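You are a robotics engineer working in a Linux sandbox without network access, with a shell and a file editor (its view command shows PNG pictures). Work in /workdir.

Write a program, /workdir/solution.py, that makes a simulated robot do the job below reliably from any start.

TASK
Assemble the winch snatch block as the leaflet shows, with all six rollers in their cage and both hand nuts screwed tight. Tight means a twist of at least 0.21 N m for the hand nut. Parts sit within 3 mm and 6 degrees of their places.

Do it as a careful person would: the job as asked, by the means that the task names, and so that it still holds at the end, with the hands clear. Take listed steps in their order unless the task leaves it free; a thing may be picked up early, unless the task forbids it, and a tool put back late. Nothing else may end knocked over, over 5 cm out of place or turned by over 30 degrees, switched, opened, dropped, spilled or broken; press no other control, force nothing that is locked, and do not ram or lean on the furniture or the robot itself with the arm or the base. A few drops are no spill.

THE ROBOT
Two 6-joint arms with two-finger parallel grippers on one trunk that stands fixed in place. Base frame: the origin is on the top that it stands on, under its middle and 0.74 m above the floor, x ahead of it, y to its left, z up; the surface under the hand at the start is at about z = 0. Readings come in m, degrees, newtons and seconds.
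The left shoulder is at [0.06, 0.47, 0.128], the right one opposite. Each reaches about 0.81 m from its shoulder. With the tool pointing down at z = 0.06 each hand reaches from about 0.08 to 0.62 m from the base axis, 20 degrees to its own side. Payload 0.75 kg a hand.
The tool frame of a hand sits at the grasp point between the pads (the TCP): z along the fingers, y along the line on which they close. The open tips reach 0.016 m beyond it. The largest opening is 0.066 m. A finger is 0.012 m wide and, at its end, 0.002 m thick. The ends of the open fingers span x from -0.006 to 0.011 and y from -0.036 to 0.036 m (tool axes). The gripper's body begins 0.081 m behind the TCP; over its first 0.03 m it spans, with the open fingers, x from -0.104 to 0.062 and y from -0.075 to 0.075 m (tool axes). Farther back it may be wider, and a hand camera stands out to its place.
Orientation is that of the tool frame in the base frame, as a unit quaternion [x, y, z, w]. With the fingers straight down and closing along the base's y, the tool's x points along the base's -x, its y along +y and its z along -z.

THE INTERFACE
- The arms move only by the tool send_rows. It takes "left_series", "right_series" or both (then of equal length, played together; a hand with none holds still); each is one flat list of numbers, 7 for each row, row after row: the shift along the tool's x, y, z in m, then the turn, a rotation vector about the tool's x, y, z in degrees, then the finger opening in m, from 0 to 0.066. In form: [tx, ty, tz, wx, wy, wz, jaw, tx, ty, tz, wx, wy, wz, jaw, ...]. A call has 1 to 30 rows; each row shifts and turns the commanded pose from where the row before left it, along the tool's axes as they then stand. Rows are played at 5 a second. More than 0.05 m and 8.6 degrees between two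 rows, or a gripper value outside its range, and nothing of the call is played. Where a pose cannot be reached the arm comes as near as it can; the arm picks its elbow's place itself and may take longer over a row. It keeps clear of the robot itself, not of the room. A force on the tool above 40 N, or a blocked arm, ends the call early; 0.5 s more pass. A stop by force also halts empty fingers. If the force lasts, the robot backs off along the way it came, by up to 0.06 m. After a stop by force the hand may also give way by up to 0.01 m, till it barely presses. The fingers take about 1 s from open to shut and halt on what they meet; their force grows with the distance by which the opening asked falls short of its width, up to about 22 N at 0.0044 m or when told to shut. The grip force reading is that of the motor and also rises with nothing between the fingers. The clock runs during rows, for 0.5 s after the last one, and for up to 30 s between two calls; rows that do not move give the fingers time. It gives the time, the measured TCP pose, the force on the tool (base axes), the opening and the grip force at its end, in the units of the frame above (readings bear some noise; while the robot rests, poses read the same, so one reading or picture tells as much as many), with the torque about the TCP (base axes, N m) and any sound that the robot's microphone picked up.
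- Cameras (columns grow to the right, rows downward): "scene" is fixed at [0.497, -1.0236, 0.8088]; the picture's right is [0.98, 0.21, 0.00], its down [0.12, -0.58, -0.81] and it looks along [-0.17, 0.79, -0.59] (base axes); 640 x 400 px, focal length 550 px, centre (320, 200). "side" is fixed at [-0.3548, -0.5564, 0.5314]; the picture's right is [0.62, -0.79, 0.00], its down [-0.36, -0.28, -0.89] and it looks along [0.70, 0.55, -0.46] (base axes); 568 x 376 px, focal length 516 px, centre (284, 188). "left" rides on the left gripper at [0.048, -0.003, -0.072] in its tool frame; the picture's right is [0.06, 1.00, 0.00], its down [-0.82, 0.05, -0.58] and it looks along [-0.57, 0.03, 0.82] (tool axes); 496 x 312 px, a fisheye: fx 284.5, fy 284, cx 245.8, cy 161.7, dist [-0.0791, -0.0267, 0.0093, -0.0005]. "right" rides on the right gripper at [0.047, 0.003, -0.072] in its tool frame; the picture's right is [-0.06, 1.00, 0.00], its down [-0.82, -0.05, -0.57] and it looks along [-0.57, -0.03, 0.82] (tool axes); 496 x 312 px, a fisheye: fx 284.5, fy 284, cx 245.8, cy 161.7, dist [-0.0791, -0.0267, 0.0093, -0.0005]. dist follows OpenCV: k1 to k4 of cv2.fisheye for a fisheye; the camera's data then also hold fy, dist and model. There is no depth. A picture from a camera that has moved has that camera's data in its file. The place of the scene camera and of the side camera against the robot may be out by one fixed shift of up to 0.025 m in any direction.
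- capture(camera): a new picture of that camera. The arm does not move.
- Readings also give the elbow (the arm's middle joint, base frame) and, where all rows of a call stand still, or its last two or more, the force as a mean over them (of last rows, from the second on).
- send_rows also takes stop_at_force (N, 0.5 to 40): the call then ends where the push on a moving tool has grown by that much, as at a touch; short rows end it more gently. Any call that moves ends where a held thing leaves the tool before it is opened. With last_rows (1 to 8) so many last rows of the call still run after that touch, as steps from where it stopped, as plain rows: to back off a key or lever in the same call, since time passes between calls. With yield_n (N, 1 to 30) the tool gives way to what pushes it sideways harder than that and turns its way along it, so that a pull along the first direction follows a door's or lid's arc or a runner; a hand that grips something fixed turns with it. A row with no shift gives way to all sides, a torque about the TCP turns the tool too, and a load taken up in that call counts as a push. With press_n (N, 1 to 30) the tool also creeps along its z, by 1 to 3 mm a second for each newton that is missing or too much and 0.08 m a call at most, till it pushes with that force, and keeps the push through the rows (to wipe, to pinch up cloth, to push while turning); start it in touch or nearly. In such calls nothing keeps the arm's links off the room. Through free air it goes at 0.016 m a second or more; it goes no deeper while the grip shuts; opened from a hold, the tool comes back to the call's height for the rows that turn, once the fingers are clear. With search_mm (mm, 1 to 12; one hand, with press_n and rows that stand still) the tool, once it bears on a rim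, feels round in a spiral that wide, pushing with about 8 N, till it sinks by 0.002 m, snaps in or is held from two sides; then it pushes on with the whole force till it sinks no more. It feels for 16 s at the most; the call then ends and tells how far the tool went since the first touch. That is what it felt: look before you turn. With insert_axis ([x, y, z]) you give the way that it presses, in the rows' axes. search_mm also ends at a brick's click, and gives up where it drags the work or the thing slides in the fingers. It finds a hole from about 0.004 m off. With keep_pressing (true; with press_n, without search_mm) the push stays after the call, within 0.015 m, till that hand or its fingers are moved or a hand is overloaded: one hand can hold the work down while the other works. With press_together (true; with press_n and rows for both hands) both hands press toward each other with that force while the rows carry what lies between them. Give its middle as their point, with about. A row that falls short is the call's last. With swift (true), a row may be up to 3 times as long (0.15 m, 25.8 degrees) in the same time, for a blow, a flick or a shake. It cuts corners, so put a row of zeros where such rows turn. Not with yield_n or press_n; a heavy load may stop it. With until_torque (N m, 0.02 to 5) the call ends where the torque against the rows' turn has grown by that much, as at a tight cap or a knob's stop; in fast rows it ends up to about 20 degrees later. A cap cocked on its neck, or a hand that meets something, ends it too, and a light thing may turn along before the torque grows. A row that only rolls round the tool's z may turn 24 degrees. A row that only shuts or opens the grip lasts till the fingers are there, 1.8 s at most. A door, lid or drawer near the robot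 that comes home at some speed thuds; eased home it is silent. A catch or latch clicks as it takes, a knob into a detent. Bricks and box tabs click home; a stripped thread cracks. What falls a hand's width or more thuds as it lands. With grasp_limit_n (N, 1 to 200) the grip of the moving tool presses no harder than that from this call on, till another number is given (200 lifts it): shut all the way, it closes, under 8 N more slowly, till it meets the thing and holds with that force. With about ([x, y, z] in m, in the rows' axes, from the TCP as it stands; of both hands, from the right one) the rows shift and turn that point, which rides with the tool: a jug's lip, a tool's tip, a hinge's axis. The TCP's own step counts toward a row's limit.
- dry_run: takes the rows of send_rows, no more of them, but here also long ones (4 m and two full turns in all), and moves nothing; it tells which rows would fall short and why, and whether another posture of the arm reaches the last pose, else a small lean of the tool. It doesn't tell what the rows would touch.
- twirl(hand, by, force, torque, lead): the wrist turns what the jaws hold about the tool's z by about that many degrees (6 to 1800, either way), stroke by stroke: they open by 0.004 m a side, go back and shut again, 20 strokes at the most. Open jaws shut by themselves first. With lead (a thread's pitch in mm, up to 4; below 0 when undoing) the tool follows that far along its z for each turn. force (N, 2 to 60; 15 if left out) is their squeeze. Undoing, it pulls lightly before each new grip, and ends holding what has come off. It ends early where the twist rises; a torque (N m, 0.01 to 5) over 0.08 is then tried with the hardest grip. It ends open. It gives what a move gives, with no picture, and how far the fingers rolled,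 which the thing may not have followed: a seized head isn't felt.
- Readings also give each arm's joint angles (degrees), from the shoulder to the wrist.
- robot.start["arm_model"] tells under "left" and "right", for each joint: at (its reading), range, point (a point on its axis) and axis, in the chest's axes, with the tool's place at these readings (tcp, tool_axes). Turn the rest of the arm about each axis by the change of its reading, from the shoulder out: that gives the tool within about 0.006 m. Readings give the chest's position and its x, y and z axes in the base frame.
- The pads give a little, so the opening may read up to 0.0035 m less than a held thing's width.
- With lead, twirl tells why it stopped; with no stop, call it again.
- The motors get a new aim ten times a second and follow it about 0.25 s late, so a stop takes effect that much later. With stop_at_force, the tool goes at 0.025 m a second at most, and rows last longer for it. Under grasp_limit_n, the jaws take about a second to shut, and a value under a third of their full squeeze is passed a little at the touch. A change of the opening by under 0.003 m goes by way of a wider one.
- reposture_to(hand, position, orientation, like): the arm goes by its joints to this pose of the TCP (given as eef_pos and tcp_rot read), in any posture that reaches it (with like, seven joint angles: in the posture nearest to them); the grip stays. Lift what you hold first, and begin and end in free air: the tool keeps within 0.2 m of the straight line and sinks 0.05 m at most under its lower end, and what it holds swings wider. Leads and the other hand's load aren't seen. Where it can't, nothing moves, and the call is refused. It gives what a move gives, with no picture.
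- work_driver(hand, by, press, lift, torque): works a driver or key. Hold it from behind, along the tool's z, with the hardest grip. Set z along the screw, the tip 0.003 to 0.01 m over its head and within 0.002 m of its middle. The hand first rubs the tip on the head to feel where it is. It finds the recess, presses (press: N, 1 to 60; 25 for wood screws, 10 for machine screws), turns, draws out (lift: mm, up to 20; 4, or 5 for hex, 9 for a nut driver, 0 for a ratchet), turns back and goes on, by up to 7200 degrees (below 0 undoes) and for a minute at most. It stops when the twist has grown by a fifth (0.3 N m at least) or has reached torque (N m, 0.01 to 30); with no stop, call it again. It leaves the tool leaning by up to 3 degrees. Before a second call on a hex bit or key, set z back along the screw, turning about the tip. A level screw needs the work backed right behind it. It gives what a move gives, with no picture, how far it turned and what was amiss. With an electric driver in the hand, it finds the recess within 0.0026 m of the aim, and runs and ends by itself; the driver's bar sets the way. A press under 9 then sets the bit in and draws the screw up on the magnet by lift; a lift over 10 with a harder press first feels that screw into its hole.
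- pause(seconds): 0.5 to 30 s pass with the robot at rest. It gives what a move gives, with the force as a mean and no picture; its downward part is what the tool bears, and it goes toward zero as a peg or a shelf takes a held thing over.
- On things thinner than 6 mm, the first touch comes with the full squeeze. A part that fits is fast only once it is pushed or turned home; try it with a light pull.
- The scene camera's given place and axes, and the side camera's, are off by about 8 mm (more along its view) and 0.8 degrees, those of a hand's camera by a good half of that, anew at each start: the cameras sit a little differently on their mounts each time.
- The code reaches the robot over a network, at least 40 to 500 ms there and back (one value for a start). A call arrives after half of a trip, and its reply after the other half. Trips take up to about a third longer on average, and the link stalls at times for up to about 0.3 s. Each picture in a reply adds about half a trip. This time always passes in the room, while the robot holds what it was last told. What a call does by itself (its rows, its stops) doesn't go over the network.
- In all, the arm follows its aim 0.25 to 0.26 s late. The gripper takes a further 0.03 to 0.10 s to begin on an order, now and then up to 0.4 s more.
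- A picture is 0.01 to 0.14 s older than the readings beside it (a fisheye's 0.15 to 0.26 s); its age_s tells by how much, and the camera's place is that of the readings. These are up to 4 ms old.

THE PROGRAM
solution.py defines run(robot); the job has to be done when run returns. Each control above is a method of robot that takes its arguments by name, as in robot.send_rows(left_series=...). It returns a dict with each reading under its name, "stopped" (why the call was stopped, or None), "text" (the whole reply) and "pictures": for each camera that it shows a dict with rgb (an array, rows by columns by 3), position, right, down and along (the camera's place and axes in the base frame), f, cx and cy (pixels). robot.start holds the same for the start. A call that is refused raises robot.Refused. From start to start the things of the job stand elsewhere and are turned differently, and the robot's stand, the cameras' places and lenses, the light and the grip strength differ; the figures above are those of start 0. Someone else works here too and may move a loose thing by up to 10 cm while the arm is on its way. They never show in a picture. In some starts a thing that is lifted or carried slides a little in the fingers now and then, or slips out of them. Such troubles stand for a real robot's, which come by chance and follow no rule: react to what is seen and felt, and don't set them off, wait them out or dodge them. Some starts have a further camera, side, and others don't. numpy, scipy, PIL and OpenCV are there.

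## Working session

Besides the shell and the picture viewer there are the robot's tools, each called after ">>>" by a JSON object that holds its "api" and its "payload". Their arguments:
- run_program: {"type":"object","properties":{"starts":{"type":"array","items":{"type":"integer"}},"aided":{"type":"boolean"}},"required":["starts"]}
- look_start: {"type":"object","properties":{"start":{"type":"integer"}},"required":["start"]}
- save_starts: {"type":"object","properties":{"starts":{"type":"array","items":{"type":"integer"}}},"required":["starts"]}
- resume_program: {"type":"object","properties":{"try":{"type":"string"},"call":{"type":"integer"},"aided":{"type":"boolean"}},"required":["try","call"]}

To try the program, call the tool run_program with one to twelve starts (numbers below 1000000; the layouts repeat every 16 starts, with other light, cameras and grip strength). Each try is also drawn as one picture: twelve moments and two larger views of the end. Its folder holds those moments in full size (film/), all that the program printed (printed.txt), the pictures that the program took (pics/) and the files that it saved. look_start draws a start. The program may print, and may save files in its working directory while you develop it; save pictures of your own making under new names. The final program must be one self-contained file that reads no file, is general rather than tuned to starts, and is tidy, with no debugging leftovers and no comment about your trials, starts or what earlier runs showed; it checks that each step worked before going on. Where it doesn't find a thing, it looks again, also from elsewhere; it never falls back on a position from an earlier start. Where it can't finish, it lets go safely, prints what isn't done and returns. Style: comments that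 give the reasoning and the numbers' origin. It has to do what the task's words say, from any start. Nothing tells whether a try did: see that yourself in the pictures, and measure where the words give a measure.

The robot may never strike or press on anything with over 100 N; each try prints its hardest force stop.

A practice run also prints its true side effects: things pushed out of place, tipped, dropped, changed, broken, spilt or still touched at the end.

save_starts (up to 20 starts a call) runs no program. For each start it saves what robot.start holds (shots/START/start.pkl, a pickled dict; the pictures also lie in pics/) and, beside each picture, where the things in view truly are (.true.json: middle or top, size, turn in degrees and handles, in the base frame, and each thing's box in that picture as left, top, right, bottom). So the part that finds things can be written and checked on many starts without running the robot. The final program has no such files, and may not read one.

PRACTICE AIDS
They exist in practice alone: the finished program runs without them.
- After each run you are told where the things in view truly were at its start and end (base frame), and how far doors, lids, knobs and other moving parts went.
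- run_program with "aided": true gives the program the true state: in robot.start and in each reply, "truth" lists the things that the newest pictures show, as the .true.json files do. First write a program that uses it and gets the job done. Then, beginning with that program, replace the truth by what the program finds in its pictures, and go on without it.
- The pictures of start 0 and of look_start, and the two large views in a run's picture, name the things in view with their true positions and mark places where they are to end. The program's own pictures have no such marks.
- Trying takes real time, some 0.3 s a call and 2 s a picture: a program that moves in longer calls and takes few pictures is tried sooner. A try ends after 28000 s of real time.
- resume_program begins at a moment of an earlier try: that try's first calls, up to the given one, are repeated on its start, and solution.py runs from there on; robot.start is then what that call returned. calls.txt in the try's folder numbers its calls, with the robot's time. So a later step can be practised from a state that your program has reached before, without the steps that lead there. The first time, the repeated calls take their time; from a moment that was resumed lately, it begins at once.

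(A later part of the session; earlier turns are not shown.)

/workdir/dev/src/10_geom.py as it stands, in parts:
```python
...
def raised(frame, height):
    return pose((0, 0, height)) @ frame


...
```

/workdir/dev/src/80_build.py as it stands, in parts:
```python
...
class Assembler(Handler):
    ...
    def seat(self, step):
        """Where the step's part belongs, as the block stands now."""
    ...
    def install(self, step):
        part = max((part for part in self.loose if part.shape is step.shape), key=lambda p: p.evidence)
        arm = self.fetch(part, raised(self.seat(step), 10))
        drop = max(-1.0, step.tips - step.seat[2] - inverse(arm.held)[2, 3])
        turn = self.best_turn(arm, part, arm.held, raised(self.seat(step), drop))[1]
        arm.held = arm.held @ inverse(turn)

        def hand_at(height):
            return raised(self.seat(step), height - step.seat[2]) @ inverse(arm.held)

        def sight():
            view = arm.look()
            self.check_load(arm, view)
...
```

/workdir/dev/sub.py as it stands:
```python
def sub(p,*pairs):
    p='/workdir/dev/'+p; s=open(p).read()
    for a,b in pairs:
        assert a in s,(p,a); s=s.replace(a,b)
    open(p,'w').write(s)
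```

```bash
cd /workdir && cat dev/h_base.py dev/h_asm.py dev/mock.py dev/pics.py dev/lg.sh dev/build.sh dev/sub.py; cat dev/off.py
```

```text
import pickle, sys, time, types, os
np.set_printoptions(precision=2,suppress=True,linewidth=200)
LOG=open('log.txt','w',buffering=1); NPIC=[0]; CALLS=[0]
_vi=View.__init__
def _vinit(self,arm,picture):
    _vi(self,arm,picture); self.n=NPIC[0]; NPIC[0]+=1; self.png=cv2.imencode('.png',np.ascontiguousarray(picture['rgb'][...,::-1]))[1]
    pickle.dump(dict(side=arm.side,reply={k:v for k,v in arm.reply.items() if k not in('pictures','text')},pic={k:v for k,v in picture.items() if k!='rgb'},png=self.png,errors=arm.linkage.errors,mount=arm.mount),open(f'view{self.n:03d}.pkl','wb'))
View.__init__=_vinit
def fmt(x):
    if isinstance(x,(float,np.floating)): return f'{x:.2f}'
    if isinstance(x,(list,tuple,np.ndarray)): return '['+' '.join(f'{v:.1f}' if isinstance(v,(float,np.floating)) else fmt(v) for v in x)+']'
    return str(x)
def pz(f): return fmt(f[:3,3])+fmt(np.r_[rotvec(f[:3,:3]@rot_z(-yaw_of(f)))[:2],yaw_of(f)]/DEG)
NOTES=[]
def note(what,part,views,*more):
    parts=[] if part is None else part if isinstance(part,list) else [part]
    t=f'c{CALLS[0]} {what} '+(f'v{views[-1].n} ' if views else '')
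    for p in parts[:1]: t+=f'{p.shape.name} s{p.support:.2f} {pz(p.pose)} '+(f'inhand {pz(inverse(views[-1].hand)@p.pose)} ' if views and what in('closed','fit','lifted','held') else '')
    print(t+' '.join(map(fmt,more)),file=LOG)
    NOTES.append((CALLS[0],what,[v.n for v in views],[(p.shape.name,p.pose.copy()) for p in parts])); pickle.dump(NOTES,open('notes.pkl','wb'))
class Counting:
    def __init__(s,r): s.r=r; s.start=r.start; s.Refused=r.Refused
    def __getattr__(s,n):
        f=getattr(s.r,n)
        def g(**k):
            CALLS[0]+=1; r=f(**k)
            if r.get('stopped') or 'out of reach' in r.get('text','') or n=='twirl' or 'sound' in r.get('text','').lower() or 'heard' in r.get('text','').lower():
                print(f'c{CALLS[0]} !!',n,r.get('stopped'),'|',' / '.join(l for l in r['text'].split('\n') if not l.startswith(('left_','right_','chest')))[:500],file=LOG)
            return r
        return g
SHAPES={v.name:v for v in list(globals().values()) if isinstance(v,Shape)}
def save_state(b,tag):
    P=lambda L:[(p.shape.name,p.pose,p.support,p.evidence) for p in L]
    d=dict(arms=[({k:v for k,v in a.__dict__.items() if k not in('robot','linkage','reply','load')},a.linkage.__dict__) for a in b.arms],trays=P(b.trays),loose=P(b.loose),block=P(b.block),calls=CALLS[0],npic=NPIC[0])
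    pickle.dump(d,open(f'state_{tag}.pkl','wb')); print(f'c{CALLS[0]} STATE {tag} cpu {time.process_time():.0f}',file=LOG)
def load_state(cls,robot,path):
    d=pickle.load(open(path,'rb')); b=cls.__new__(cls); b.robot=robot; b.arms=[]; b.scenes=[]; CALLS[0]=d['calls']; NPIC[0]=d['npic']
    for ad,ld in d['arms']:
        a=Arm.__new__(Arm); a.__dict__.update(ad); a.robot=robot; a.load=None; a.linkage=Linkage.__new__(Linkage); a.linkage.__dict__.update(ld); a.reply={}; b.arms.append(a)
    for k in('trays','loose','block'):
        L=[]
        for n,f,su,ev in d[k]: p=Part(SHAPES[n],f); p.support=su; p.evidence=ev; L.append(p)
        setattr(b,k,L)
    return b
def run(robot):
    import traceback
    try: main(robot)
    except Exception: traceback.print_exc(file=LOG); print('HARNESS CAUGHT',traceback.format_exc().split('\n')[-2])
TRACE=open('trace.pkl','wb',buffering=0); _sd=Arm._send
def _send2(self,aims,**k):
    try: _sd(self,aims,**k)
    finally: pickle.dump((CALLS[0],self.side,self.linkage.joints(self.aim),self.q,self.hand,self.reply[self.side+'_wrist_force'],self.opening,bool(self.load)),TRACE)
Arm._send=_send2
def main(robot):
    pickle.dump(robot.start,open('start.pkl','wb'))
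    b=Assembler(Counting(robot)); b.take_stock()
    for p in b.trays+b.loose: note('found',p,[],p.evidence)
    save_state(b,'stock')
    b.study_cheek(); save_state(b,'s0')
    for i,step in enumerate(STEPS):
        b.install(step); save_state(b,f's{i+1}')
# smoke test: runs solution.py against an ideal robot that replays a recorded survey; later fits are faked
import sys,os,pickle,runpy,shutil,glob,numpy as np,cv2
from scipy.spatial.transform import Rotation as Ro
d='/workdir/runs/'+sys.argv[1]; shutil.rmtree('/tmp/mock',ignore_errors=True); os.makedirs('/tmp/mock'); os.chdir('/tmp/mock')
G={'__name__':'sol'}; exec(compile(open('/workdir/solution.py').read(),'/workdir/solution.py','exec'),G)
class R:
    class Refused(Exception): pass
    def __init__(s): s.start=pickle.load(open(d+'/start.pkl','rb')); s.s={k:v for k,v in s.start.items() if k!='pictures'}; s.n=0
    def send_rows(s,**k):
        for h in('left','right'):
            for r in np.reshape(k.get(h+'_series',[]),(-1,7)):
                q=Ro.from_quat(s.s[h+'_tcp_rot']); s.s[h+'_eef_pos']=s.s[h+'_eef_pos']+q.apply(r[:3]); s.s[h+'_tcp_rot']=(q*Ro.from_rotvec(r[3:6],degrees=True)).as_quat(); s.s[h+'_opening']=max(r[6],W[0]/1000)
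        return dict(s.s,stopped=None,text='')
    def dry_run(s,**k): return dict(text='')
    def pause(s,**k): return dict(s.s,stopped=None,text='')
    def twirl(s,**k): return dict(s.s,stopped=None,text='')
    def capture(s,camera):
        r=pickle.load(open(f'{d}/view{min(s.n,20):03d}.pkl','rb')); s.n+=1
        return dict(pictures={camera:dict(r['pic'],rgb=cv2.imdecode(r['png'],1)[...,::-1])})
r=R(); W=[0]; rf=G['refine']
def refine(part,*a,**k):
    p=part.pose; rf(part,*a,**k)
    if r.n>21:
        G["carry"]([part,*k.get("riders",())],p); part.support=.7
        if part.shape in G["GRIPS"] and sys._getframe(1).f_code.co_name=="pick": W[0]=G['GRIPS'][part.shape][0]-1
    return part.support
G['refine']=refine
for nm in('locate','calibrate_finely'):
    def mk(f): return lambda *a,**k: f(*a,**k) if r.n<=21 else None
    G[nm]=mk(G[nm])
sys.path.insert(0,'/workdir/dev'); import off
def stock(b):
    r.n=22; b.scenes=[]; P=G['Part']; b.loose=[P(G['SHAPES'][p.shape.name],p.pose) for p in off.truth(int(sys.argv[2]) if sys.argv[2:] else 0)]+[P(G['NUT'],G['pose']((385,-400,0)))]
    for p in b.loose: p.support=p.evidence=.7
    b.trays=[P(G['TRAY'],G['pose'](c)) for c in((376,-204,0),(365,358,0))]
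    G['Search'].find=lambda s,sh,*a,**k:[p for p in b.loose if p.shape is sh][:1]
G['Bench'].take_stock=stock
G['run'](r)
# usage: pics.py rundir size zoom view[:note] ...   crops round the noted part with the noted poses drawn
from off import *
d=glob.glob('/workdir/runs/'+sys.argv[1])[0]; size,z=int(sys.argv[2]),int(sys.argv[3]); N=pickle.load(open(d+'/notes.pkl','rb')); ims=[]
args=[]
for a in sys.argv[4:]: args+=[a] if a[0].isdigit() else [f'{n[2][-1]}:{a}' for n in N if n[1]==a]
for a in args:
    n,_,w=a.partition(':'); n=int(n); v=loadview(d,n); m=[x for x in N if n in x[2] and w in x[1]]
    P=[Part(SHAPES[k],f) for k,f in m[-1][3]] if m else []
    c=apply(P[0].pose,(0,0,P[0].shape.height*.7)) if P else v.hand[:3,3]
    im=draw(v,P,z,crop=(c,size) if size else None); cv2.putText(im,f'{n} {m[-1][1] if m else ""}',(2,12),0,.45,(255,255,0)); ims.append(im)
mont(ims,max(1,min(len(ims),1600//ims[0].shape[1])),'/workdir/v/a.png')
#!/bin/bash
# lg.sh RUN from to : compact log between calls
python3 - "$@" <<'P'
import sys,re,glob
f=glob.glob('/workdir/runs/'+sys.argv[1])[0]+'/log.txt'; a,b=int(sys.argv[2]),int(sys.argv[3]); out='';last=''
for l in open(f):
    m=re.match(r'c(\d+) (\S+) (.*)',l)
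    if not m or not a<=int(m[1])<=b or m[2]=='found': continue
    if m[2] in('lower','settle') and m[2]==last: out+=' '+m[3]
    else: out+='\n'+l.rstrip()[:170]
    last=m[2]
print(re.sub(r'(\] -?\d+)\.\d\d',r'\1',out))
P
#!/bin/bash
# usage: build.sh [harness.py]  -> /workdir/solution.py ; dev/lib.py is the same without harness
cd /workdir/dev
python3 - "$@" <<'P'
import glob,sys
src='\n\n\n'.join(open(f).read().strip('\n') for f in sorted(glob.glob('src/*.py')))+'\n'
open('lib.py','w').write(src)
for h in sys.argv[1:]: src+='\n\n'+open(h).read()
compile(src,'solution.py','exec')
open('../solution.py','w').write(src)
P
def sub(p,*pairs):
    p='/workdir/dev/'+p; s=open(p).read()
    for a,b in pairs:
        assert a in s,(p,a); s=s.replace(a,b)
    open(p,'w').write(s)
# offline helpers built on lib
import sys,pickle,glob,json,time; sys.path.insert(0,'/workdir/dev'); sys.path.insert(0,'/workdir')
import lib
from lib import *
from mont import mont
np.set_printoptions(precision=2,suppress=True,linewidth=200)
class Fake:
    def __init__(s,start): s.start=start
def mkview(arm,reply,pic):
    arm._take(reply); v=View(arm,pic); v.rgb=pic['rgb']; return v
def survey(d):
    st,log=pickle.load(open(d+'/survey.pkl','rb')); arms={s:Arm(Fake(st),s) for s in ('left','right')}
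    return st,arms,[mkview(arms[s],r,p) for s,r,p in log]
NAMES={'lower cheek':(LOWER_CHEEK,39),'upper cheek':(UPPER_CHEEK,30),'thrust washer':(WASHER,0),'rope sheave':(SHEAVE,0),'inner race':(RACE,0),'roller cage':(CAGE,0),'steel roller':(ROLLER,0),'spacer bush':(BUSH,0),'anchor eye':(EYE,36),'hand nut':(NUT,0)}
def truth(s):
    seen={}
    for f in glob.glob(f'/workdir/shots/{s%16}/pics/*.true.json'):
        for t in json.load(open(f))['things']: seen[(t['name'],tuple(t['centre']))]=t
    return [Part(NAMES[t['name']][0],pose((t['centre'][0]*1000,t['centre'][1]*1000,t['foot_top_z'][0]*1000),rot_z(t['yaw']*DEG))@pose((-NAMES[t['name']][1],0,0))) for t in (seen[k] for k in sorted(seen)) if t['name'] in NAMES]
def draw(v,parts=(),z=1,mask=False,pts=None,crop=None,col=(0,255,0)):
    im=cv2.resize(np.ascontiguousarray(v.rgb[:,:,::-1]),None,fx=z,fy=z,interpolation=cv2.INTER_CUBIC)
    if mask:
        c,_=cv2.findContours(cv2.resize(v.clear,None,fx=z,fy=z),cv2.RETR_LIST,cv2.CHAIN_APPROX_NONE); cv2.drawContours(im,c,-1,(255,0,255),1)
    P=[v.visible_outline(p,parts)[1] for p in parts]+([pts] if pts is not None else [])
    for px in P:
        for a,b in ((px+.5)*z-.5).round().astype(int):
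            if 0<=a<496*z-1 and 0<=b<312*z-1: im[b:b+1+(z>2),a:a+1+(z>2)]=col
    if crop is not None:
        c=(v.project(crop[0])*z).astype(int); im=cv2.getRectSubPix(im,(crop[1],crop[1]),(float(c[0]),float(c[1])))
    return im
def show(P,T):
    for p in P:
        d=min((q for q in T if q.shape is p.shape),key=lambda q:apart(q.pose,p.pose),default=None)
        print(f'   {p.shape.name:12s}{p.support:.2f}',p.position.round(),(p.position-d.position).round(1) if d and apart(d.pose,p.pose)<12 else 'FALSE')
def crops(V,pos,parts=(),z=3,size=150,n=8):
    return ([draw(v,parts,z,True,crop=(np.array(pos,float),size)) for v in V if v.faces(np.array(pos,float),0) and sample(v.clear,v.project(np.array([[pos]],float)))[0,0]]+[np.zeros((size,size,3),np.uint8)]*n)[:n]
def boot(d):
    st,arms,V=survey(d); A=list(arms.values())
    for a in A: fit_mount(a,[v for v in V if v.arm is a])
    calibrate_roughly(A,V); S=Search(V); P=[]
    for sh,n in ((LOWER_CHEEK,1),(UPPER_CHEEK,1),(WASHER,2)): P+=S.find(sh,n,P,6)
    calibrate_finely(A,[(V,P)]); return A,V,P
def mosaic(V,z,area=BENCH):
    area=np.array(area); T=np.zeros((*area[1,::-1],3)); W=np.zeros((*area[1,::-1],1))+1e-9
    for v in V:
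        c=v.colours; v.colours=v.rgb[...,::-1].astype(np.int16)*LEVELS; w,im,ok=v.plan(area,z); v.colours=c
        T[w]+=im*ok[...,None]; W[w]+=ok[...,None]
    return (T/W).astype(np.uint8)
def dims(obs,label='',reach=2.5):
    """obs: list of (view, part, others). Fits per edge group an outward offset and a height offset."""
    sh=obs[0][1].shape; E=sh.edges; gap=length(np.diff(E[:,:3],axis=0)); 
    cut=np.r_[0,1+np.flatnonzero((gap>7.5)|(np.diff(E[:,2])!=0)|(np.diff(E[:,6])!=0)|((E[1:,3:6]*E[:-1,3:6]).sum(1)<.75)),len(E)]
    out=[]
    for a,b in zip(cut,cut[1:]):
        rows=[]
        for v,p,o in obs:
            sh.edges=E[a:b]; P,px,n=v.visible_outline(p,o); P0=v.outline(E[a:b],p.pose)[0]; sh.edges=E
            if not len(P): continue
            k=[length(P0-x).argmin() for x in P]; N=np.c_[seen_from_above(E[a:b])[1],np.zeros(b-a)][k]@p.pose[:3,:3].T
            rows.append((np.c_[((v.project(P+.01*N)-px)*n).sum(1),((v.project(P+.01*p.pose[:3,2])-px)*n).sum(1)]*100,*v.find_edges(px,n,reach)))
        if not rows: continue
        J,m,c=map(np.concatenate,zip(*rows)); st,_=robust_step(J,m,c,.5,np.eye(2),np.zeros(2))
        out.append(f'[{E[a,0]:.0f},{E[a,1]:.0f},{E[a,2]:.0f}] dr{st[0]:+.2f} dz{st[1]:+.2f} s{(c*np.exp(-((m-J@st)/.9)**2)).mean():.2f}')
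    print(sh.name,label,len(obs),'; '.join(out[:9]))
def loadview(d,n,arms=None,raw=False):
    r=pickle.load(open(f'{d}/view{n:03d}.pkl','rb')); pic=dict(r['pic'],rgb=cv2.imdecode(r['png'],1)[...,::-1])
    if arms is None:
        a=Arm(Fake(ST0),r['side'])
    else: a=arms[r['side']]
    if not raw: a.linkage.errors=r['errors']; a.mount=raised(r['mount'],2.1*(d.split('/')[-1]<'011'))
    v=mkview(a,r['reply'],pic); v.n=n; return v
ST0=pickle.load(open('/workdir/shots/0/start.pkl','rb'))
SHAPES={v.name:v for v in vars(lib).values() if isinstance(v,Shape)}
def restock(d,cls=None):
    b=(cls or Bench)(Fake(pickle.load(open(d+'/start.pkl','rb')))); arms={a.side:a for a in b.arms}
    V=[loadview(d,n,arms,True) for n in range(sum(map(len,SURVEY.values())))]; b.survey=lambda:V; b.take_stock(); return b,V
```

```bash
cd /workdir && cat > /tmp/e.py <<'E'
from sub import sub
sub('src/80_build.py',("raised(self.seat(step), drop))[1]","raised(self.seat(step), drop), part.shape.period)[1]"))
E
./py /tmp/e.py; dev/build.sh h_base.py h_asm.py; time ./py dev/mock.py 009_start0 2; grep -E "fetch|ferry|SEATED|Setback|Error|STATE" /tmp/mock/log.txt | cut -c1-150 | tail -50
```

```text
c9 ferry washer s0.70 [333.0 -211.0 12.0][0.0 0.0 -90.0] right 1.91
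c35 fetch washer s0.70 [179.9 -20.0 0.0][0.0 0.0 -60.0] left 3.17
c77 SEATED v14 washer s0.70 [307.8 121.4 8.0][-0.0 0.0 -100.0] [0.0 0.0 8.0][-0.0 -0.0 -0.0]
c77 STATE s1 cpu 3
c77 fetch sheave s0.70 [291.0 385.0 4.0][0.0 0.0 -89.0] left 3.38
c119 SEATED v21 sheave s0.70 [307.8 121.4 12.0][-0.0 0.0 -100.0] [0.0 -0.0 12.0][0.0 -0.0 -0.0]
c119 STATE s2 cpu 3
c119 ferry inner race s0.70 [430.0 -34.0 0.0][0.0 0.0 90.0] right 1.84
c145 fetch inner race s0.70 [170.0 -10.0 0.0][0.0 0.0 120.0] left 3.32
c186 SEATED v32 inner race s0.70 [307.8 121.4 12.0][0.0 0.0 -100.0] [0.0 0.0 12.0][-0.0 0.0 0.0]
c186 STATE s3 cpu 5
c186 fetch cage s0.70 [451.0 102.0 0.0][0.0 0.0 83.0] left 3.56
c221 SEATED v39 cage s0.70 [307.8 121.4 12.0][0.0 -0.0 -100.0] [0.0 -0.0 12.0][-0.0 0.0 -0.0]
c221 STATE s4 cpu 6
c221 fetch roller s0.70 [181.0 55.0 0.0][0.0 0.0 176.0] left 3.52
c259 SEATED v46 roller s0.70 [303.9 99.3 14.0][-0.0 -0.0 -100.0] [22.4 -0.0 14.0][0.0 -0.0 -0.0]
c259 STATE s5 cpu 7
c259 ferry roller s0.70 [197.0 -131.0 0.0][0.0 0.0 97.0] right 1.83
c285 fetch roller s0.70 [170.0 0.0 0.0][0.0 0.0 105.0] left 3.43
c321 SEATED v57 roller s0.70 [324.9 107.0 14.0][0.0 -0.0 -100.0] [11.2 19.4 14.0][0.0 0.0 -0.0]
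c321 STATE s6 cpu 9
c321 ferry roller s0.70 [228.0 -157.0 0.0][0.0 0.0 -6.0] right 5.31
c347 fetch roller s0.70 [169.9 0.0 0.0][0.0 0.0 -0.0] left 3.76
c383 SEATED v68 roller s0.70 [328.8 129.1 14.0][-0.0 0.0 -100.0] [-11.2 19.4 14.0][-0.0 -0.0 -0.0]
c383 STATE s7 cpu 11
c383 ferry roller s0.70 [326.0 -379.0 0.0][0.0 0.0 169.0] right 1.83
c409 fetch roller s0.70 [169.9 0.0 0.0][0.0 0.0 -135.0] left 3.66
c445 SEATED v79 roller s0.70 [311.7 143.5 14.0][0.0 -0.0 -100.0] [-22.4 -0.0 14.0][0.0 0.0 -0.0]
c445 STATE s8 cpu 13
c445 ferry roller s0.70 [485.0 -301.0 4.0][0.0 0.0 -4.0] right 2.26
c471 fetch roller s0.70 [169.6 0.1 0.0][0.0 0.0 -15.0] left 3.46
c507 SEATED v90 roller s0.70 [290.6 135.8 14.0][0.0 -0.0 -100.0] [-11.2 -19.4 14.0][0.0 0.0 0.0]
c507 STATE s9 cpu 15
c507 ferry roller s0.70 [574.0 -237.0 0.0][0.0 0.0 -124.0] right 1.92
c529 fetch roller s0.70 [170.0 -0.0 0.0][0.0 0.0 -45.0] left 4.04
c565 SEATED v101 roller s0.70 [286.7 113.7 14.0][-0.0 -0.0 -100.0] [11.2 -19.4 14.0][0.0 -0.0 -0.0]
c565 STATE s10 cpu 18
c565 ferry washer s0.70 [333.0 -133.0 12.0][0.0 0.0 -90.0] right 1.92
c591 fetch washer s0.70 [190.1 -0.0 0.0][0.0 0.0 -60.0] left 3.17
c629 SEATED v112 washer s0.70 [307.8 121.4 34.0][0.0 -0.0 -100.0] [0.0 -0.0 34.0][0.0 0.0 0.0]
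c629 STATE s11 cpu 20
c629 fetch bush s0.70 [418.0 177.0 0.0][0.0 0.0 161.0] left 3.36
c671 SEATED v119 bush s0.70 [291.3 27.9 8.0][-0.0 0.0 -100.0] [95.0 0.0 8.0][-0.0 -0.0 -0.0]
c671 STATE s12 cpu 21
c671 fetch eye s0.70 [469.0 -170.0 3.0][0.0 0.0 -90.0] right 4.35
c712 SEATED v126 eye s0.70 [291.3 27.9 8.0][0.0 0.0 -100.0] [95.0 -0.0 8.0][-0.0 0.0 -0.0]
c712 STATE s13 cpu 22
c712 fetch upper cheek s0.70 [474.0 371.5 12.0][0.0 0.0 -1.0] left 8.12
c752 SEATED v133 upper cheek s0.70 [307.8 121.4 38.0][-0.0 -0.0 -100.0] [0.0 0.0 38.0][0.0 -0.0 -0.0]
c752 STATE s14 cpu 22
real	0m49.308s
user	0m21.911s
sys	0m0.283s
```

View /workdir/start0/pics/000_scene.png

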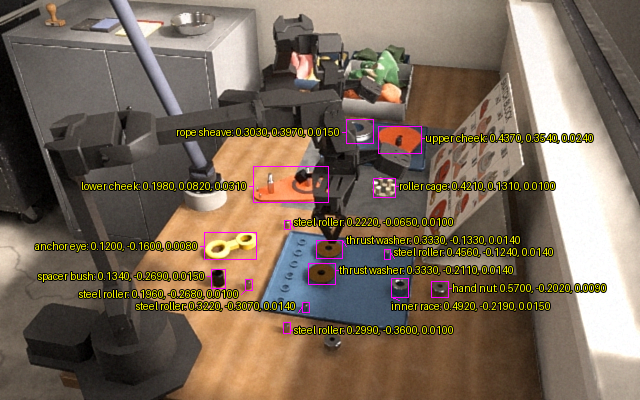

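>>> {"api": "run_program", "payload": {"starts": [1,2,3,6]}}

```text
start 1: the program ran to its end; ended at 492 s after 371 calls; force stops 0; side effects: none; picture: runs/012_start1/film.png
truly, at the start (base frame, m): lower cheek middle [0.242, 0.11, 0.031], turned 14.0 degrees; thrust washer middle [0.333, -0.133, 0.014], turned -90.0 degrees; thrust washer middle [0.333, -0.211, 0.014], turned -90.0 degrees; inner race middle [0.625, -0.188, 0.011], turned 90.0 degrees; rope sheave middle [0.3, 0.401, 0.015], turned -91.0 degrees; roller cage middle [0.445, 0.144, 0.01], turned -150.0 degrees; steel roller middle [0.493, -0.127, 0.014], turned -105.0 degrees; steel roller middle [0.404, -0.247, 0.014], turned 69.0 degrees; steel roller middle [0.179, -0.279, 0.01], turned 33.0 degrees; steel roller middle [0.456, -0.004, 0.01], turned -126.0 degrees; steel roller middle [0.303, -0.057, 0.01], turned -43.0 degrees; steel roller middle [0.187, -0.369, 0.01], turned 76.0 degrees; spacer bush middle [0.628, -0.258, 0.015], turned 166.0 degrees; anchor eye middle [0.469, -0.206, 0.012], turned -90.0 degrees; upper cheek middle [0.434, 0.357, 0.024], turned -91.0 degrees; hand nut middle [0.442, 0.048, 0.009], turned 16.0 degrees
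truly, at the end (base frame, m): lower cheek middle [0.242, 0.11, 0.031], turned 14.0 degrees; thrust washer middle [0.204, 0.101, 0.01], turned -68.0 degrees; thrust washer middle [0.333, -0.211, 0.014], turned -90.0 degrees; inner race middle [0.204, 0.1, 0.023], turned -46.0 degrees; rope sheave middle [0.205, 0.099, 0.023], turned -135.0 degrees; roller cage middle [0.204, 0.099, 0.022], turned -107.0 degrees; steel roller middle [0.493, -0.127, 0.014], turned -105.0 degrees; steel roller middle [0.404, -0.247, 0.014], turned 69.0 degrees; steel roller middle [0.179, -0.279, 0.01], turned 33.0 degrees; steel roller middle [0.385, 0.172, 0.01], turned -134.0 degrees; steel roller middle [0.187, -0.369, 0.01], turned 76.0 degrees; spacer bush middle [0.628, -0.258, 0.015], turned 166.0 degrees; anchor eye middle [0.469, -0.206, 0.012], turned -90.0 degrees; upper cheek middle [0.434, 0.357, 0.024], turned -91.0 degrees; hand nut middle [0.442, 0.048, 0.009], turned 16.0 degrees; hand nut middle [0.366, -0.038, 0.009], turned 97.0 degrees
HARNESS CAUGHT <run_path>.Setback: the fingers did not close on the roller

start 2: the program ran to its end; ended at 457 s after 242 calls; force stops 0; side effects: block race is still touched; picture: runs/012_start2/film.png
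truly, at the start (base frame, m): lower cheek middle [0.301, 0.083, 0.031], turned -100.0 degrees; thrust washer middle [0.333, -0.133, 0.014], turned -90.0 degrees; thrust washer middle [0.333, -0.211, 0.014], turned -90.0 degrees; inner race middle [0.43, -0.034, 0.011], turned 90.0 degrees; rope sheave middle [0.291, 0.385, 0.015], turned -89.0 degrees; roller cage middle [0.451, 0.102, 0.01], turned 83.0 degrees; steel roller middle [0.574, -0.237, 0.01], turned -124.0 degrees; steel roller middle [0.485, -0.301, 0.014], turned -4.0 degrees; steel roller middle [0.197, -0.131, 0.01], turned 97.0 degrees; steel roller middle [0.181, 0.055, 0.01], turned 176.0 degrees; steel roller middle [0.228, -0.157, 0.01], turned -6.0 degrees; steel roller middle [0.326, -0.379, 0.01], turned 169.0 degrees; spacer bush middle [0.418, 0.177, 0.015], turned 161.0 degrees; anchor eye middle [0.469, -0.206, 0.012], turned -90.0 degrees; upper cheek middle [0.504, 0.371, 0.024], turned -1.0 degrees; hand nut middle [0.176, -0.276, 0.009], turned -124.0 degrees
truly, at the end (base frame, m): lower cheek middle [0.3, 0.084, 0.031], turned -100.0 degrees; thrust washer middle [0.333, -0.133, 0.014], turned -90.0 degrees; thrust washer middle [0.307, 0.123, 0.01], turned -39.0 degrees; inner race middle [0.306, 0.122, 0.023], turned 126.0 degrees; rope sheave middle [0.306, 0.121, 0.023], turned -114.0 degrees; roller cage middle [0.451, 0.102, 0.01], turned 83.0 degrees; steel roller middle [0.574, -0.237, 0.01], turned -124.0 degrees; steel roller middle [0.485, -0.301, 0.014], turned -4.0 degrees; steel roller middle [0.197, -0.131, 0.01], turned 97.0 degrees; steel roller middle [0.181, 0.055, 0.01], turned 176.0 degrees; steel roller middle [0.228, -0.157, 0.01], turned -6.0 degrees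; steel roller middle [0.326, -0.379, 0.01], turned 169.0 degrees; spacer bush middle [0.418, 0.177, 0.015], turned 161.0 degrees; anchor eye middle [0.469, -0.206, 0.012], turned -90.0 degrees; upper cheek middle [0.504, 0.371, 0.024], turned -1.0 degrees; hand nut middle [0.176, -0.276, 0.009], turned -124.0 degrees
HARNESS CAUGHT <run_path>.Setback: the inner race has slipped

start 3: the program ran to its end; ended at 341 s after 213 calls; force stops 0; side effects: none; picture: runs/012_start3/film.png
truly, at the start (base frame, m): lower cheek middle [0.335, 0.09, 0.031], turned -91.0 degrees; thrust washer middle [0.333, -0.133, 0.014], turned -90.0 degrees; thrust washer middle [0.333, -0.211, 0.014], turned -90.0 degrees; inner race middle [0.478, -0.018, 0.011], turned -174.0 degrees; rope sheave middle [0.297, 0.342, 0.015], turned -89.0 degrees; roller cage middle [0.213, 0.106, 0.01], turned -101.0 degrees; steel roller middle [0.445, 0.106, 0.01], turned 69.0 degrees; steel roller middle [0.462, -0.311, 0.014], turned -32.0 degrees; steel roller middle [0.224, -0.013, 0.01], turned 63.0 degrees; steel roller middle [0.33, -0.286, 0.014], turned 121.0 degrees; steel roller middle [0.324, -0.315, 0.014], turned -41.0 degrees; steel roller middle [0.192, -0.092, 0.01], turned -38.0 degrees; spacer bush middle [0.467, -0.1, 0.019], turned -101.0 degrees; anchor eye middle [0.457, -0.191, 0.012], turned -136.0 degrees; upper cheek middle [0.429, 0.366, 0.024], turned -89.0 degrees; hand nut middle [0.471, 0.061, 0.009], turned 110.0 degrees
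truly, at the end (base frame, m): lower cheek middle [0.335, 0.09, 0.031], turned -91.0 degrees; thrust washer middle [0.335, 0.129, 0.01], turned -31.0 degrees; thrust washer middle [0.333, -0.211, 0.014], turned -90.0 degrees; inner race middle [0.169, 0.015, 0.011], turned 66.0 degrees; rope sheave middle [0.336, 0.129, 0.023], turned -123.0 degrees; roller cage middle [0.213, 0.106, 0.01], turned -101.0 degrees; steel roller middle [0.445, 0.106, 0.01], turned 69.0 degrees; steel roller middle [0.462, -0.311, 0.014], turned -32.0 degrees; steel roller middle [0.224, -0.013, 0.01], turned 63.0 degrees; steel roller middle [0.33, -0.286, 0.014], turned 121.0 degrees; steel roller middle [0.324, -0.315, 0.014], turned -41.0 degrees; steel roller middle [0.192, -0.092, 0.01], turned -38.0 degrees; spacer bush middle [0.467, -0.1, 0.019], turned -101.0 degrees; anchor eye middle [0.457, -0.191, 0.012], turned -136.0 degrees; upper cheek middle [0.429, 0.366, 0.024], turned -89.0 degrees; hand nut middle [0.471, 0.061, 0.009], turned 110.0 degrees
HARNESS CAUGHT <run_path>.Setback: the fingers met something on their way round the inner race

start 6: the program ran to its end; ended at 303 s after 180 calls; force stops 0; side effects: block race is still touched; picture: runs/012_start6/film.png
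truly, at the start (base frame, m): lower cheek middle [0.243, 0.03, 0.031], turned 7.0 degrees; thrust washer middle [0.333, -0.133, 0.014], turned -90.0 degrees; thrust washer middle [0.333, -0.211, 0.014], turned -90.0 degrees; inner race middle [0.316, -0.284, 0.015], turned 149.0 degrees; rope sheave middle [0.303, 0.397, 0.015], turned -90.0 degrees; roller cage middle [0.179, 0.202, 0.01], turned 78.0 degrees; steel roller middle [0.471, -0.02, 0.01], turned 91.0 degrees; steel roller middle [0.404, -0.217, 0.014], turned -159.0 degrees; steel roller middle [0.405, -0.156, 0.014], turned -94.0 degrees; steel roller middle [0.176, -0.104, 0.01], turned 25.0 degrees; steel roller middle [0.309, -0.376, 0.01], turned 30.0 degrees; steel roller middle [0.18, -0.248, 0.01], turned 55.0 degrees; spacer bush middle [0.466, 0.135, 0.015], turned 67.0 degrees; anchor eye middle [0.469, -0.206, 0.012], turned -90.0 degrees; upper cheek middle [0.437, 0.354, 0.024], turned -90.0 degrees; hand nut middle [0.417, 0.028, 0.009], turned -165.0 degrees
truly, at the end (base frame, m): lower cheek middle [0.243, 0.03, 0.031], turned 7.0 degrees; thrust washer middle [0.333, -0.133, 0.014], turned -90.0 degrees; thrust washer middle [0.205, 0.026, 0.01], turned -68.0 degrees; inner race middle [0.204, 0.026, 0.023], turned -173.0 degrees; rope sheave middle [0.204, 0.025, 0.023], turned -142.0 degrees; roller cage middle [0.179, 0.202, 0.01], turned 78.0 degrees; steel roller middle [0.471, -0.02, 0.01], turned 91.0 degrees; steel roller middle [0.404, -0.217, 0.014], turned -159.0 degrees; steel roller middle [0.405, -0.156, 0.014], turned -94.0 degrees; steel roller middle [0.176, -0.104, 0.01], turned 25.0 degrees; steel roller middle [0.309, -0.376, 0.01], turned 30.0 degrees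; steel roller middle [0.18, -0.248, 0.01], turned 55.0 degrees; spacer bush middle [0.466, 0.135, 0.015], turned 67.0 degrees; anchor eye middle [0.469, -0.206, 0.012], turned -90.0 degrees; upper cheek middle [0.437, 0.354, 0.024], turned -90.0 degrees; hand nut middle [0.417, 0.028, 0.009], turned -165.0 degrees
HARNESS CAUGHT <run_path>.Setback: the inner race has slipped
```

```bash
cd /workdir; dev/lg.sh 012_start1 20 400 | cut -c1-420
```

```text
c44 STATE stock cpu 39
c47 cheek v21 lower cheek s0.84 [202.3 101.7 0.4][-0.0 -0.0 14.8]
c49 cheek v22 lower cheek s0.84 [202.1 102.0 0.4][0.0 0.0 14.7]
c51 cheek v23 lower cheek s0.86 [202.1 102.0 0.4][0.1 0.2 14.7]
c53 cheek v24 lower cheek s0.88 [202.0 101.5 0.4][-0.1 0.1 14.7]
c53 cheek v24 lower cheek s0.88 [202.2 101.8 0.0][-0.0 0.0 14.7]
c53 STATE s0 cpu 40
c53 ferry washer s0.79 [333.5 -129.8 12.2][-0.0 -0.0 -0.0] right 2.36
c56 sighted v25 washer s0.92 [334.1 -129.9 12.7][0.0 -0.1 0.0]
c60 sighted v26 washer s0.87 [333.7 -129.6 13.1][0.0 -0.1 0.1]
c62 lower [0.3 1.2 -8.3] 4 [-0.4 -0.6 -4.2] 4 [0.2 -0.2 1.2] 4
c65 closed [0.1 0.0 4.2][-0.2 -0.3 -60.1] 55
c69 held v27 washer s0.67 [334.5 -129.5 43.2][-0.1 -0.2 0.0] inhand [0.4 -0.0 4.2][-0.2 -0.3 -60.1] 55
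c71 held v28 washer s0.60 [177.0 -21.3 48.7][0.1 -0.2 15.0] inhand [-0.3 -0.0 4.1][-0.1 -0.3 -60.1] 54
c75 lower [-0.5 -1.5 -2.8] 2 [0.2 0.5 -0.3] 9
c80 fetch washer s0.60 [180.4 -20.3 0.0][0.0 0.0 15.1] left 3.17
c83 sighted v29 washer s0.82 [180.5 -19.5 0.3][-0.0 -0.0 15.1]
c87 sighted v30 washer s0.66 [180.8 -19.8 1.2][-0.1 -0.0 15.1]
c89 lower [0.1 -0.5 -4.5] 3 [0.0 0.8 1.6] 0
c91 closed [-0.1 -0.0 1.3][-0.2 -0.1 90.0] 54
c95 held v31 washer s0.61 [180.0 -19.5 30.2][0.2 0.2 14.8] inhand [-0.5 -0.0 1.2][-0.3 -0.0 90.0] 54
c99 held v32 washer s0.57 [201.9 101.9 72.7][0.0 0.3 14.6] inhand [-0.3 0.1 1.0][-0.5 0.2 90.0] 54
c99 block v32 lower cheek s0.77 [202.3 101.9 0.1][-0.0 0.0 14.8]
c100 lower [-0.7 0.4 -15.5] 3 [-0.2 0.7 -9.1] 3 [0.2 -1.3 -2.9] 3 [-0.1 0.7 1.3] 2
c104 held v33 washer s0.62 [201.7 101.4 49.6][0.1 0.3 14.8] inhand [-0.1 0.1 0.9][-0.6 0.4 89.9] 54
c104 block v33 lower cheek s0.64 [202.4 101.7 0.1][-0.0 0.0 14.6]
c105 lower [-0.2 -0.3 -10.2] 3 [0.6 0.7 -6.7] 2 [0.2 -1.2 -5.9] 4 [-0.2 0.7 -5.6] 5 [-0.3 -0.2 -2.9] 4 [0.3 -0.2 0.0] 2 [-0.2 -0.1 -16.7] 4 [0.2 0.8 -11.9] 4 [0.3 -0.0 -6.4] 2 [-0.6 0.2 -1.2] 4 [0.7 0.0 1.8] 2
c115 SHORT washer 0 12.39
c116 held v34 washer s0.43 [202.0 102.4 12.4][-0.1 -0.1 14.7] inhand [-0.2 0.1 0.7][-0.7 0.5 89.9] 54
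c123 block v35 lower cheek s0.80 [202.3 102.1 0.1][-0.0 0.0 14.6]
c123 SEATED v35 washer s0.89 [202.3 102.5 8.6][-0.1 -0.0 14.6] [0.1 0.4 8.5][-0.1 -0.0 0.0]
c123 STATE s1 cpu 43
c123 fetch sheave s0.77 [294.6 403.5 3.6][0.0 -0.0 0.0] left 3.39
c125 sighted v36 sheave s0.81 [294.6 404.2 3.9][0.0 -0.1 -0.0]
c129 sighted v37 sheave s0.64 [294.6 403.6 4.9][0.1 -0.1 -0.0]
c131 lower [-1.4 0.8 -10.9] 4 [0.2 -1.0 -5.4] 4 [0.5 0.7 -1.6] 5 [1.1 0.3 -0.1] 3
c135 closed [1.3 41.8 -9.6][0.3 -0.2 30.0] 25
c139 held v38 sheave s0.64 [293.6 402.6 34.5][0.3 -0.0 -0.1] inhand [0.7 40.9 -10.0][0.5 -0.2 30.0] 25
c143 held v39 sheave s0.69 [202.4 101.2 72.4][-0.7 0.2 14.6] inhand [-0.1 41.1 -9.9][0.4 -0.3 89.9] 25
c143 block v39 lower cheek s0.59 [202.3 101.9 0.1][-0.0 0.0 14.8]
c144 lower [-0.3 -1.0 -41.1] 1 [0.6 0.6 -34.9] 1 [-0.3 -0.5 -29.6] 1 [1.5 0.7 -24.6] 1 [0.1 -0.4 -18.4] 0 [-1.2 -0.3 -11.7] 2 [0.5 0.8 -5.1] 1 [0.2 0.2 -0.3] 2
c152 held v40 sheave s0.66 [202.1 102.2 27.4][-0.1 0.2 14.7] inhand [-0.2 41.1 -9.9][0.2 -0.3 89.9] 25
c152 block v40 lower cheek s0.67 [202.4 101.8 0.1][-0.0 0.0 14.5]
c153 lower [1.1 -0.8 -10.9] -0 [-1.9 0.3 -9.7] 2 [0.3 0.2 -7.5] 1 [1.1 -0.5 -3.9] 0 [-0.7 0.2 -1.7] 1 [-1.1 0.0 -1.0] 7 [-1.1 0.0 -1.9] 12
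c159 SHORT sheave 0 12.89
c160 held v41 sheave s0.70 [202.7 100.9 13.1][-0.3 -0.0 14.3] inhand [-0.3 41.2 -9.8][0.2 -0.2 89.9] 25
c167 block v42 lower cheek s0.59 [202.5 101.7 0.1][-0.0 0.0 14.8]
c167 SEATED v42 sheave s0.67 [203.0 101.1 12.0][-0.4 -0.2 14.8] [0.3 -0.7 11.9][-0.4 -0.1 -0.0]
c167 STATE s2 cpu 44
c167 ferry inner race s0.62 [625.7 -181.2 -0.1][0.0 -0.0 0.0] right 9.61
c170 sighted v43 inner race s0.45 [626.0 -181.0 -0.0][0.0 -0.0 0.0]
c173 sighted v44 inner race s0.39 [625.9 -181.5 -0.3][0.0 -0.0 0.0]
c175 lower [-1.1 -0.6 -13.5] 0 [-0.5 0.2 -9.5] 4 [-0.3 -0.3 -5.1] 2 [0.1 -0.7 -0.5] 3
c179 closed [4.2 0.0 -8.5][0.1 -24.0 104.9] 30
c183 held v45 inner race s0.58 [625.3 -180.3 31.3][-0.1 -0.1 0.2] inhand [3.8 0.1 -8.6][0.1 -24.0 104.9] 30
c186 held v46 inner race s0.47 [169.8 -10.2 54.3][0.8 -1.0 -179.8] inhand [4.0 0.0 -8.5][0.1 -24.0 104.9] 30
c190 lower [0.1 -0.1 -3.9] 8 [-0.0 -0.0 -3.6] 12 [-0.5 -0.1 -3.6] 15
c196 fetch inner race s0.47 [170.1 -9.5 0.0][0.0 0.0 180.0] left 3.33
c199 sighted v47 inner race s0.68 [169.9 -9.9 0.1][-0.0 -0.0 180.0]
c203 sighted v48 inner race s0.62 [169.5 -9.8 0.2][-0.0 -0.0 180.0]
c205 lower [0.6 -0.2 -14.1] 4 [-0.2 0.0 -8.8] 4 [0.2 -0.0 -4.4] 3 [0.3 -0.6 0.4] 3
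c209 closed [0.3 0.0 -7.6][0.2 -0.3 -104.8] 30
c213 held v49 inner race s0.59 [169.1 -10.6 29.2][-0.2 -0.1 179.9] inhand [0.9 0.3 -7.5][0.1 -0.4 -104.8] 30
c218 held v50 inner race s0.64 [202.6 102.6 68.7][0.4 0.2 14.7] inhand [1.2 0.4 -7.4][0.1 -0.5 45.2] 30
c218 block v50 lower cheek s0.67 [202.3 101.6 0.1][-0.0 0.0 14.7]
c219 lower [-1.2 0.5 -14.3] 4
c220 held v51 inner race s0.66 [202.3 100.4 65.4][-0.3 0.1 14.7] inhand [1.2 0.4 -7.4][0.1 -0.6 45.2] 30
c220 block v51 lower cheek s0.66 [202.2 101.9 0.1][-0.0 0.0 14.8]
c221 lower [-0.0 0.7 -26.1] 3 [-0.4 0.5 -25.4] 3 [0.6 -0.8 -23.6] 3 [-0.6 0.5 -20.7] 4 [1.2 -0.1 -18.3] 3 [0.2 -0.1 -14.6] 4 [-0.5 0.0 -12.1] 3 [-0.1 -1.9 -10.8] 4 [-0.1 1.1 -8.1] 4 [0.4 0.5 -3.1] 2 [1.0 -0.1 -1.8] 1 [0.4 -0.3 1.5] 0 [-0.6 -0.2 -21.1] 5 [-0.5 -0.0 -15.4] 6
c234 SHORT inner race 0 26.43
c235 held v52 inner race s0.52 [202.5 101.4 26.6][-0.0 -0.1 14.9] inhand [1.2 0.4 -7.3][0.1 -0.7 45.2] 30
c238 held v53 inner race s0.53 [202.6 101.7 37.3][0.2 -0.3 15.0] inhand [0.9 0.3 -7.3][0.1 -0.7 45.2] 30
c238 block v53 lower cheek s0.66 [202.7 101.5 0.1][-0.0 0.0 14.9]
c239 lower [0.2 -0.0 -0.2] 3 [0.2 0.5 -22.8] 5 [0.3 0.4 -17.9] 5 [0.2 0.2 -12.4] 5 [0.5 0.0 -6.5] 1 [0.3 0.3 -2.9] 4 [0.1 0.0 -1.2] 11
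c245 SHORT inner race 1 12.22
c246 held v54 inner race s0.37 [202.3 101.3 12.4][-0.1 -0.1 14.9] inhand [0.8 -0.1 -7.2][0.1 -0.8 45.2] 30
c253 block v55 lower cheek s0.62 [202.5 101.6 0.1][-0.0 0.0 15.1]
c253 SEATED v55 inner race s0.63 [202.3 101.6 12.3][0.0 -0.3 15.1] [-0.2 -0.0 12.2][-0.1 -0.3 0.0]
c253 STATE s3 cpu 45
c253 fetch cage s0.70 [442.6 148.9 -0.3][-0.0 -0.0 30.9] left 3.58
c255 sighted v56 cage s0.82 [442.9 149.4 -0.4][-0.0 0.1 30.6]
c259 sighted v57 cage s0.68 [443.4 148.8 0.1][-0.0 0.1 30.7]
c261 lower [-1.1 0.5 -9.3] 2 [1.2 -0.4 -4.0] 3 [-0.5 1.1 -0.0] 2
c264 closed [-0.9 -0.0 -12.4][-0.2 -0.2 120.1] 54
c268 held v58 cage s0.60 [443.2 148.7 29.6][-0.1 0.3 30.7] inhand [-1.2 0.0 -12.5][-0.3 -0.2 120.1] 54
c272 held v59 cage s0.51 [202.8 101.6 71.6][-0.0 0.2 15.1] inhand [-1.0 -0.0 -12.6][-0.3 -0.1 60.3] 54
c272 block v59 lower cheek s0.59 [202.5 101.2 0.1][-0.0 0.0 14.8]
c272 guide sheave 0.57 [0.3 -0.8 11.9][-0.4 -0.1 -0.0]
c272 guide inner race 0.19 [-0.2 -0.1 12.2][-0.1 -0.3 0.0]
c273 lower [0.4 -0.2 -21.4] 5 [-0.9 -0.3 -14.1] 4 [0.5 -0.4 -8.3] 4 [-0.4 0.6 -3.3] 4 [-0.2 0.1 0.9] 4
c278 held v60 cage s0.54 [202.7 100.5 43.2][0.1 -0.1 14.5] inhand [-1.0 -0.0 -12.6][-0.3 -0.0 60.0] 54
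c278 block v60 lower cheek s0.61 [202.7 101.6 0.1][-0.0 0.0 14.7]
c278 guide sheave 0.69 [0.2 -0.9 11.9][-0.5 -0.1 -0.0]
c278 guide inner race 0.63 [0.0 0.0 12.2][-0.1 -0.3 -0.0]
c279 lower [-0.0 -1.3 -11.6] 4 [0.1 1.6 -8.7] 3 [-0.0 -0.7 -6.2] 4 [0.0 -0.8 -4.1] 5 [0.2 0.4 -1.4] 4 [0.2 0.4 0.1] 1 [-0.4 -0.4 -2.6] 4 [0.4 0.4 -0.2] 4
c286 SHORT cage 0 21.70
c287 held v61 cage s0.40 [202.4 101.3 21.7][0.3 0.2 14.5] inhand [-0.9 -0.0 -12.7][-0.2 0.1 60.1] 54
c294 block v62 lower cheek s0.63 [202.4 101.5 0.1][0.0 0.0 14.9]
c294 guide sheave 0.67 [0.3 -0.9 11.9][-0.5 -0.1 -0.1]
c294 guide inner race 0.61 [-0.1 -0.1 12.2][-0.1 -0.3 0.0]
c294 SEATED v62 cage s0.73 [202.5 101.2 12.1][0.4 0.1 14.9] [-0.0 -0.3 12.0][0.4 -0.0 -0.0]
c294 STATE s4 cpu 46
c294 fetch roller s0.85 [302.8 -54.2 0.1][-0.0 0.0 0.0] left 4.67
c296 sighted v63 roller s0.83 [303.4 -54.2 0.2][-0.0 0.0 0.0]
c299 sighted v64 roller s0.74 [303.2 -54.8 0.2][-0.0 0.0 -0.0]
c301 lower [-1.8 -1.7 -12.1] 3 [-1.0 1.3 -7.4] 5 [3.0 -0.7 7.1] 0
c304 closed [1.1 0.2 -3.2][0.9 -0.4 150.0] 10
c308 held v65 roller s0.63 [301.6 -52.4 34.3][-0.1 -0.1 0.1] inhand [1.1 0.1 -3.3][0.9 -0.3 150.0] 10
c312 held v66 roller s0.87 [225.0 104.4 73.0][-0.4 -0.2 14.9] inhand [1.0 0.2 -3.3][0.9 -0.3 15.0] 10
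c312 block v66 lower cheek s0.61 [203.1 101.5 0.1][-0.0 0.0 15.0]
c312 guide sheave 0.63 [0.5 -1.0 11.9][-0.5 -0.1 -0.1]
c312 guide inner race 0.55 [-0.2 -0.1 12.2][-0.1 -0.3 0.0]
c312 guide cage 0.69 [-0.1 -0.3 12.0][0.4 -0.0 -0.1]
c313 lower [0.5 0.2 -22.4] 4 [-1.1 0.3 -15.7] 4 [1.0 -0.7 -10.0] 5 [0.0 0.4 -3.6] 4 [0.3 0.4 0.9] 4
c318 held v67 roller s0.82 [224.4 107.0 43.1][0.1 0.1 14.7] inhand [0.9 0.3 -3.3][0.9 -0.3 15.0] 10
c318 block v67 lower cheek s0.56 [202.5 101.5 0.1][-0.0 0.0 14.9]
c318 guide sheave 0.62 [0.5 -0.9 11.9][-0.5 -0.1 -0.2]
c318 guide inner race 0.59 [-0.3 -0.2 12.2][-0.1 -0.3 0.0]
c318 guide cage 0.63 [-0.0 -0.4 12.0][0.4 -0.0 0.0]
c319 lower [0.6 0.0 -12.8] 5 [-0.5 0.6 -9.8] 5 [0.1 -1.2 -6.4] 3 [0.7 1.3 -4.2] 1 [1.0 0.3 -1.1] 3 [-2.3 0.3 -0.4] 4
c324 SHORT roller 0 29.38
c325 held v68 roller s0.85 [225.2 104.6 29.5][-0.5 0.1 14.8] inhand [0.9 0.3 -3.3][0.9 -0.3 15.0] 10
c332 block v69 lower cheek s0.55 [202.5 100.6 0.1][-0.0 0.0 14.9]
c332 guide sheave 0.60 [0.6 -0.8 11.9][-0.5 -0.0 -0.3]
c332 guide inner race 0.58 [-0.3 -0.3 12.2][-0.1 -0.3 0.0]
c332 guide cage 0.71 [0.1 -0.8 12.0][0.4 -0.1 -1.6]
c332 SEATED v69 roller s0.76 [224.2 105.4 14.1][0.2 -0.1 14.9] [22.1 -0.9 14.0][0.1 -0.1 0.0]
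c332 STATE s5 cpu 47
c332 ferry roller s0.79 [455.1 1.1 -0.1][0.0 -0.0 -0.0] left 4.84
c334 sighted v70 roller s0.97 [454.9 1.4 -0.2][0.0 -0.0 -0.0]
c336 sighted v71 roller s0.96 [454.8 1.4 -0.2][0.0 -0.0 -0.0]
c338 lower [1.1 2.4 -13.6] -1 [-2.6 -0.3 -11.5] 1 [2.4 0.8 -0.8] 1 [-0.7 0.3 1.3] 2
c342 closed [-2.1 -0.1 -8.9][-0.5 12.1 45.3] 10
c346 held v72 roller s0.87 [453.7 2.0 30.2][-0.2 -0.2 -0.2] inhand [-2.1 -0.1 -8.9][-0.5 12.1 45.3] 10
c348 held v73 roller s0.86 [382.6 180.3 54.3][-0.9 -0.2 0.2] inhand [-2.1 -0.1 -8.9][-0.5 12.0 45.4] 10
c352 lower [0.5 0.5 -1.6] 3 [0.3 0.7 -1.2] 7 [-0.0 0.6 -1.2] 8 [-0.8 0.5 -1.1] 10
c359 fetch roller s0.86 [380.3 179.2 0.0][0.0 0.0 -0.2] left 3.67
c361 sighted v74 roller s0.85 [380.4 179.2 -0.1][0.0 0.0 -0.2]
c365 sighted v75 roller s0.46 [373.0 185.6 -0.1][0.0 -0.0 -0.2]
c367 lower [2.7 -0.5 -4.0] 1 [-2.1 1.3 -3.8] 3 [0.1 -0.8 -1.9] 3 [-0.6 0.1 -0.4] 4
```

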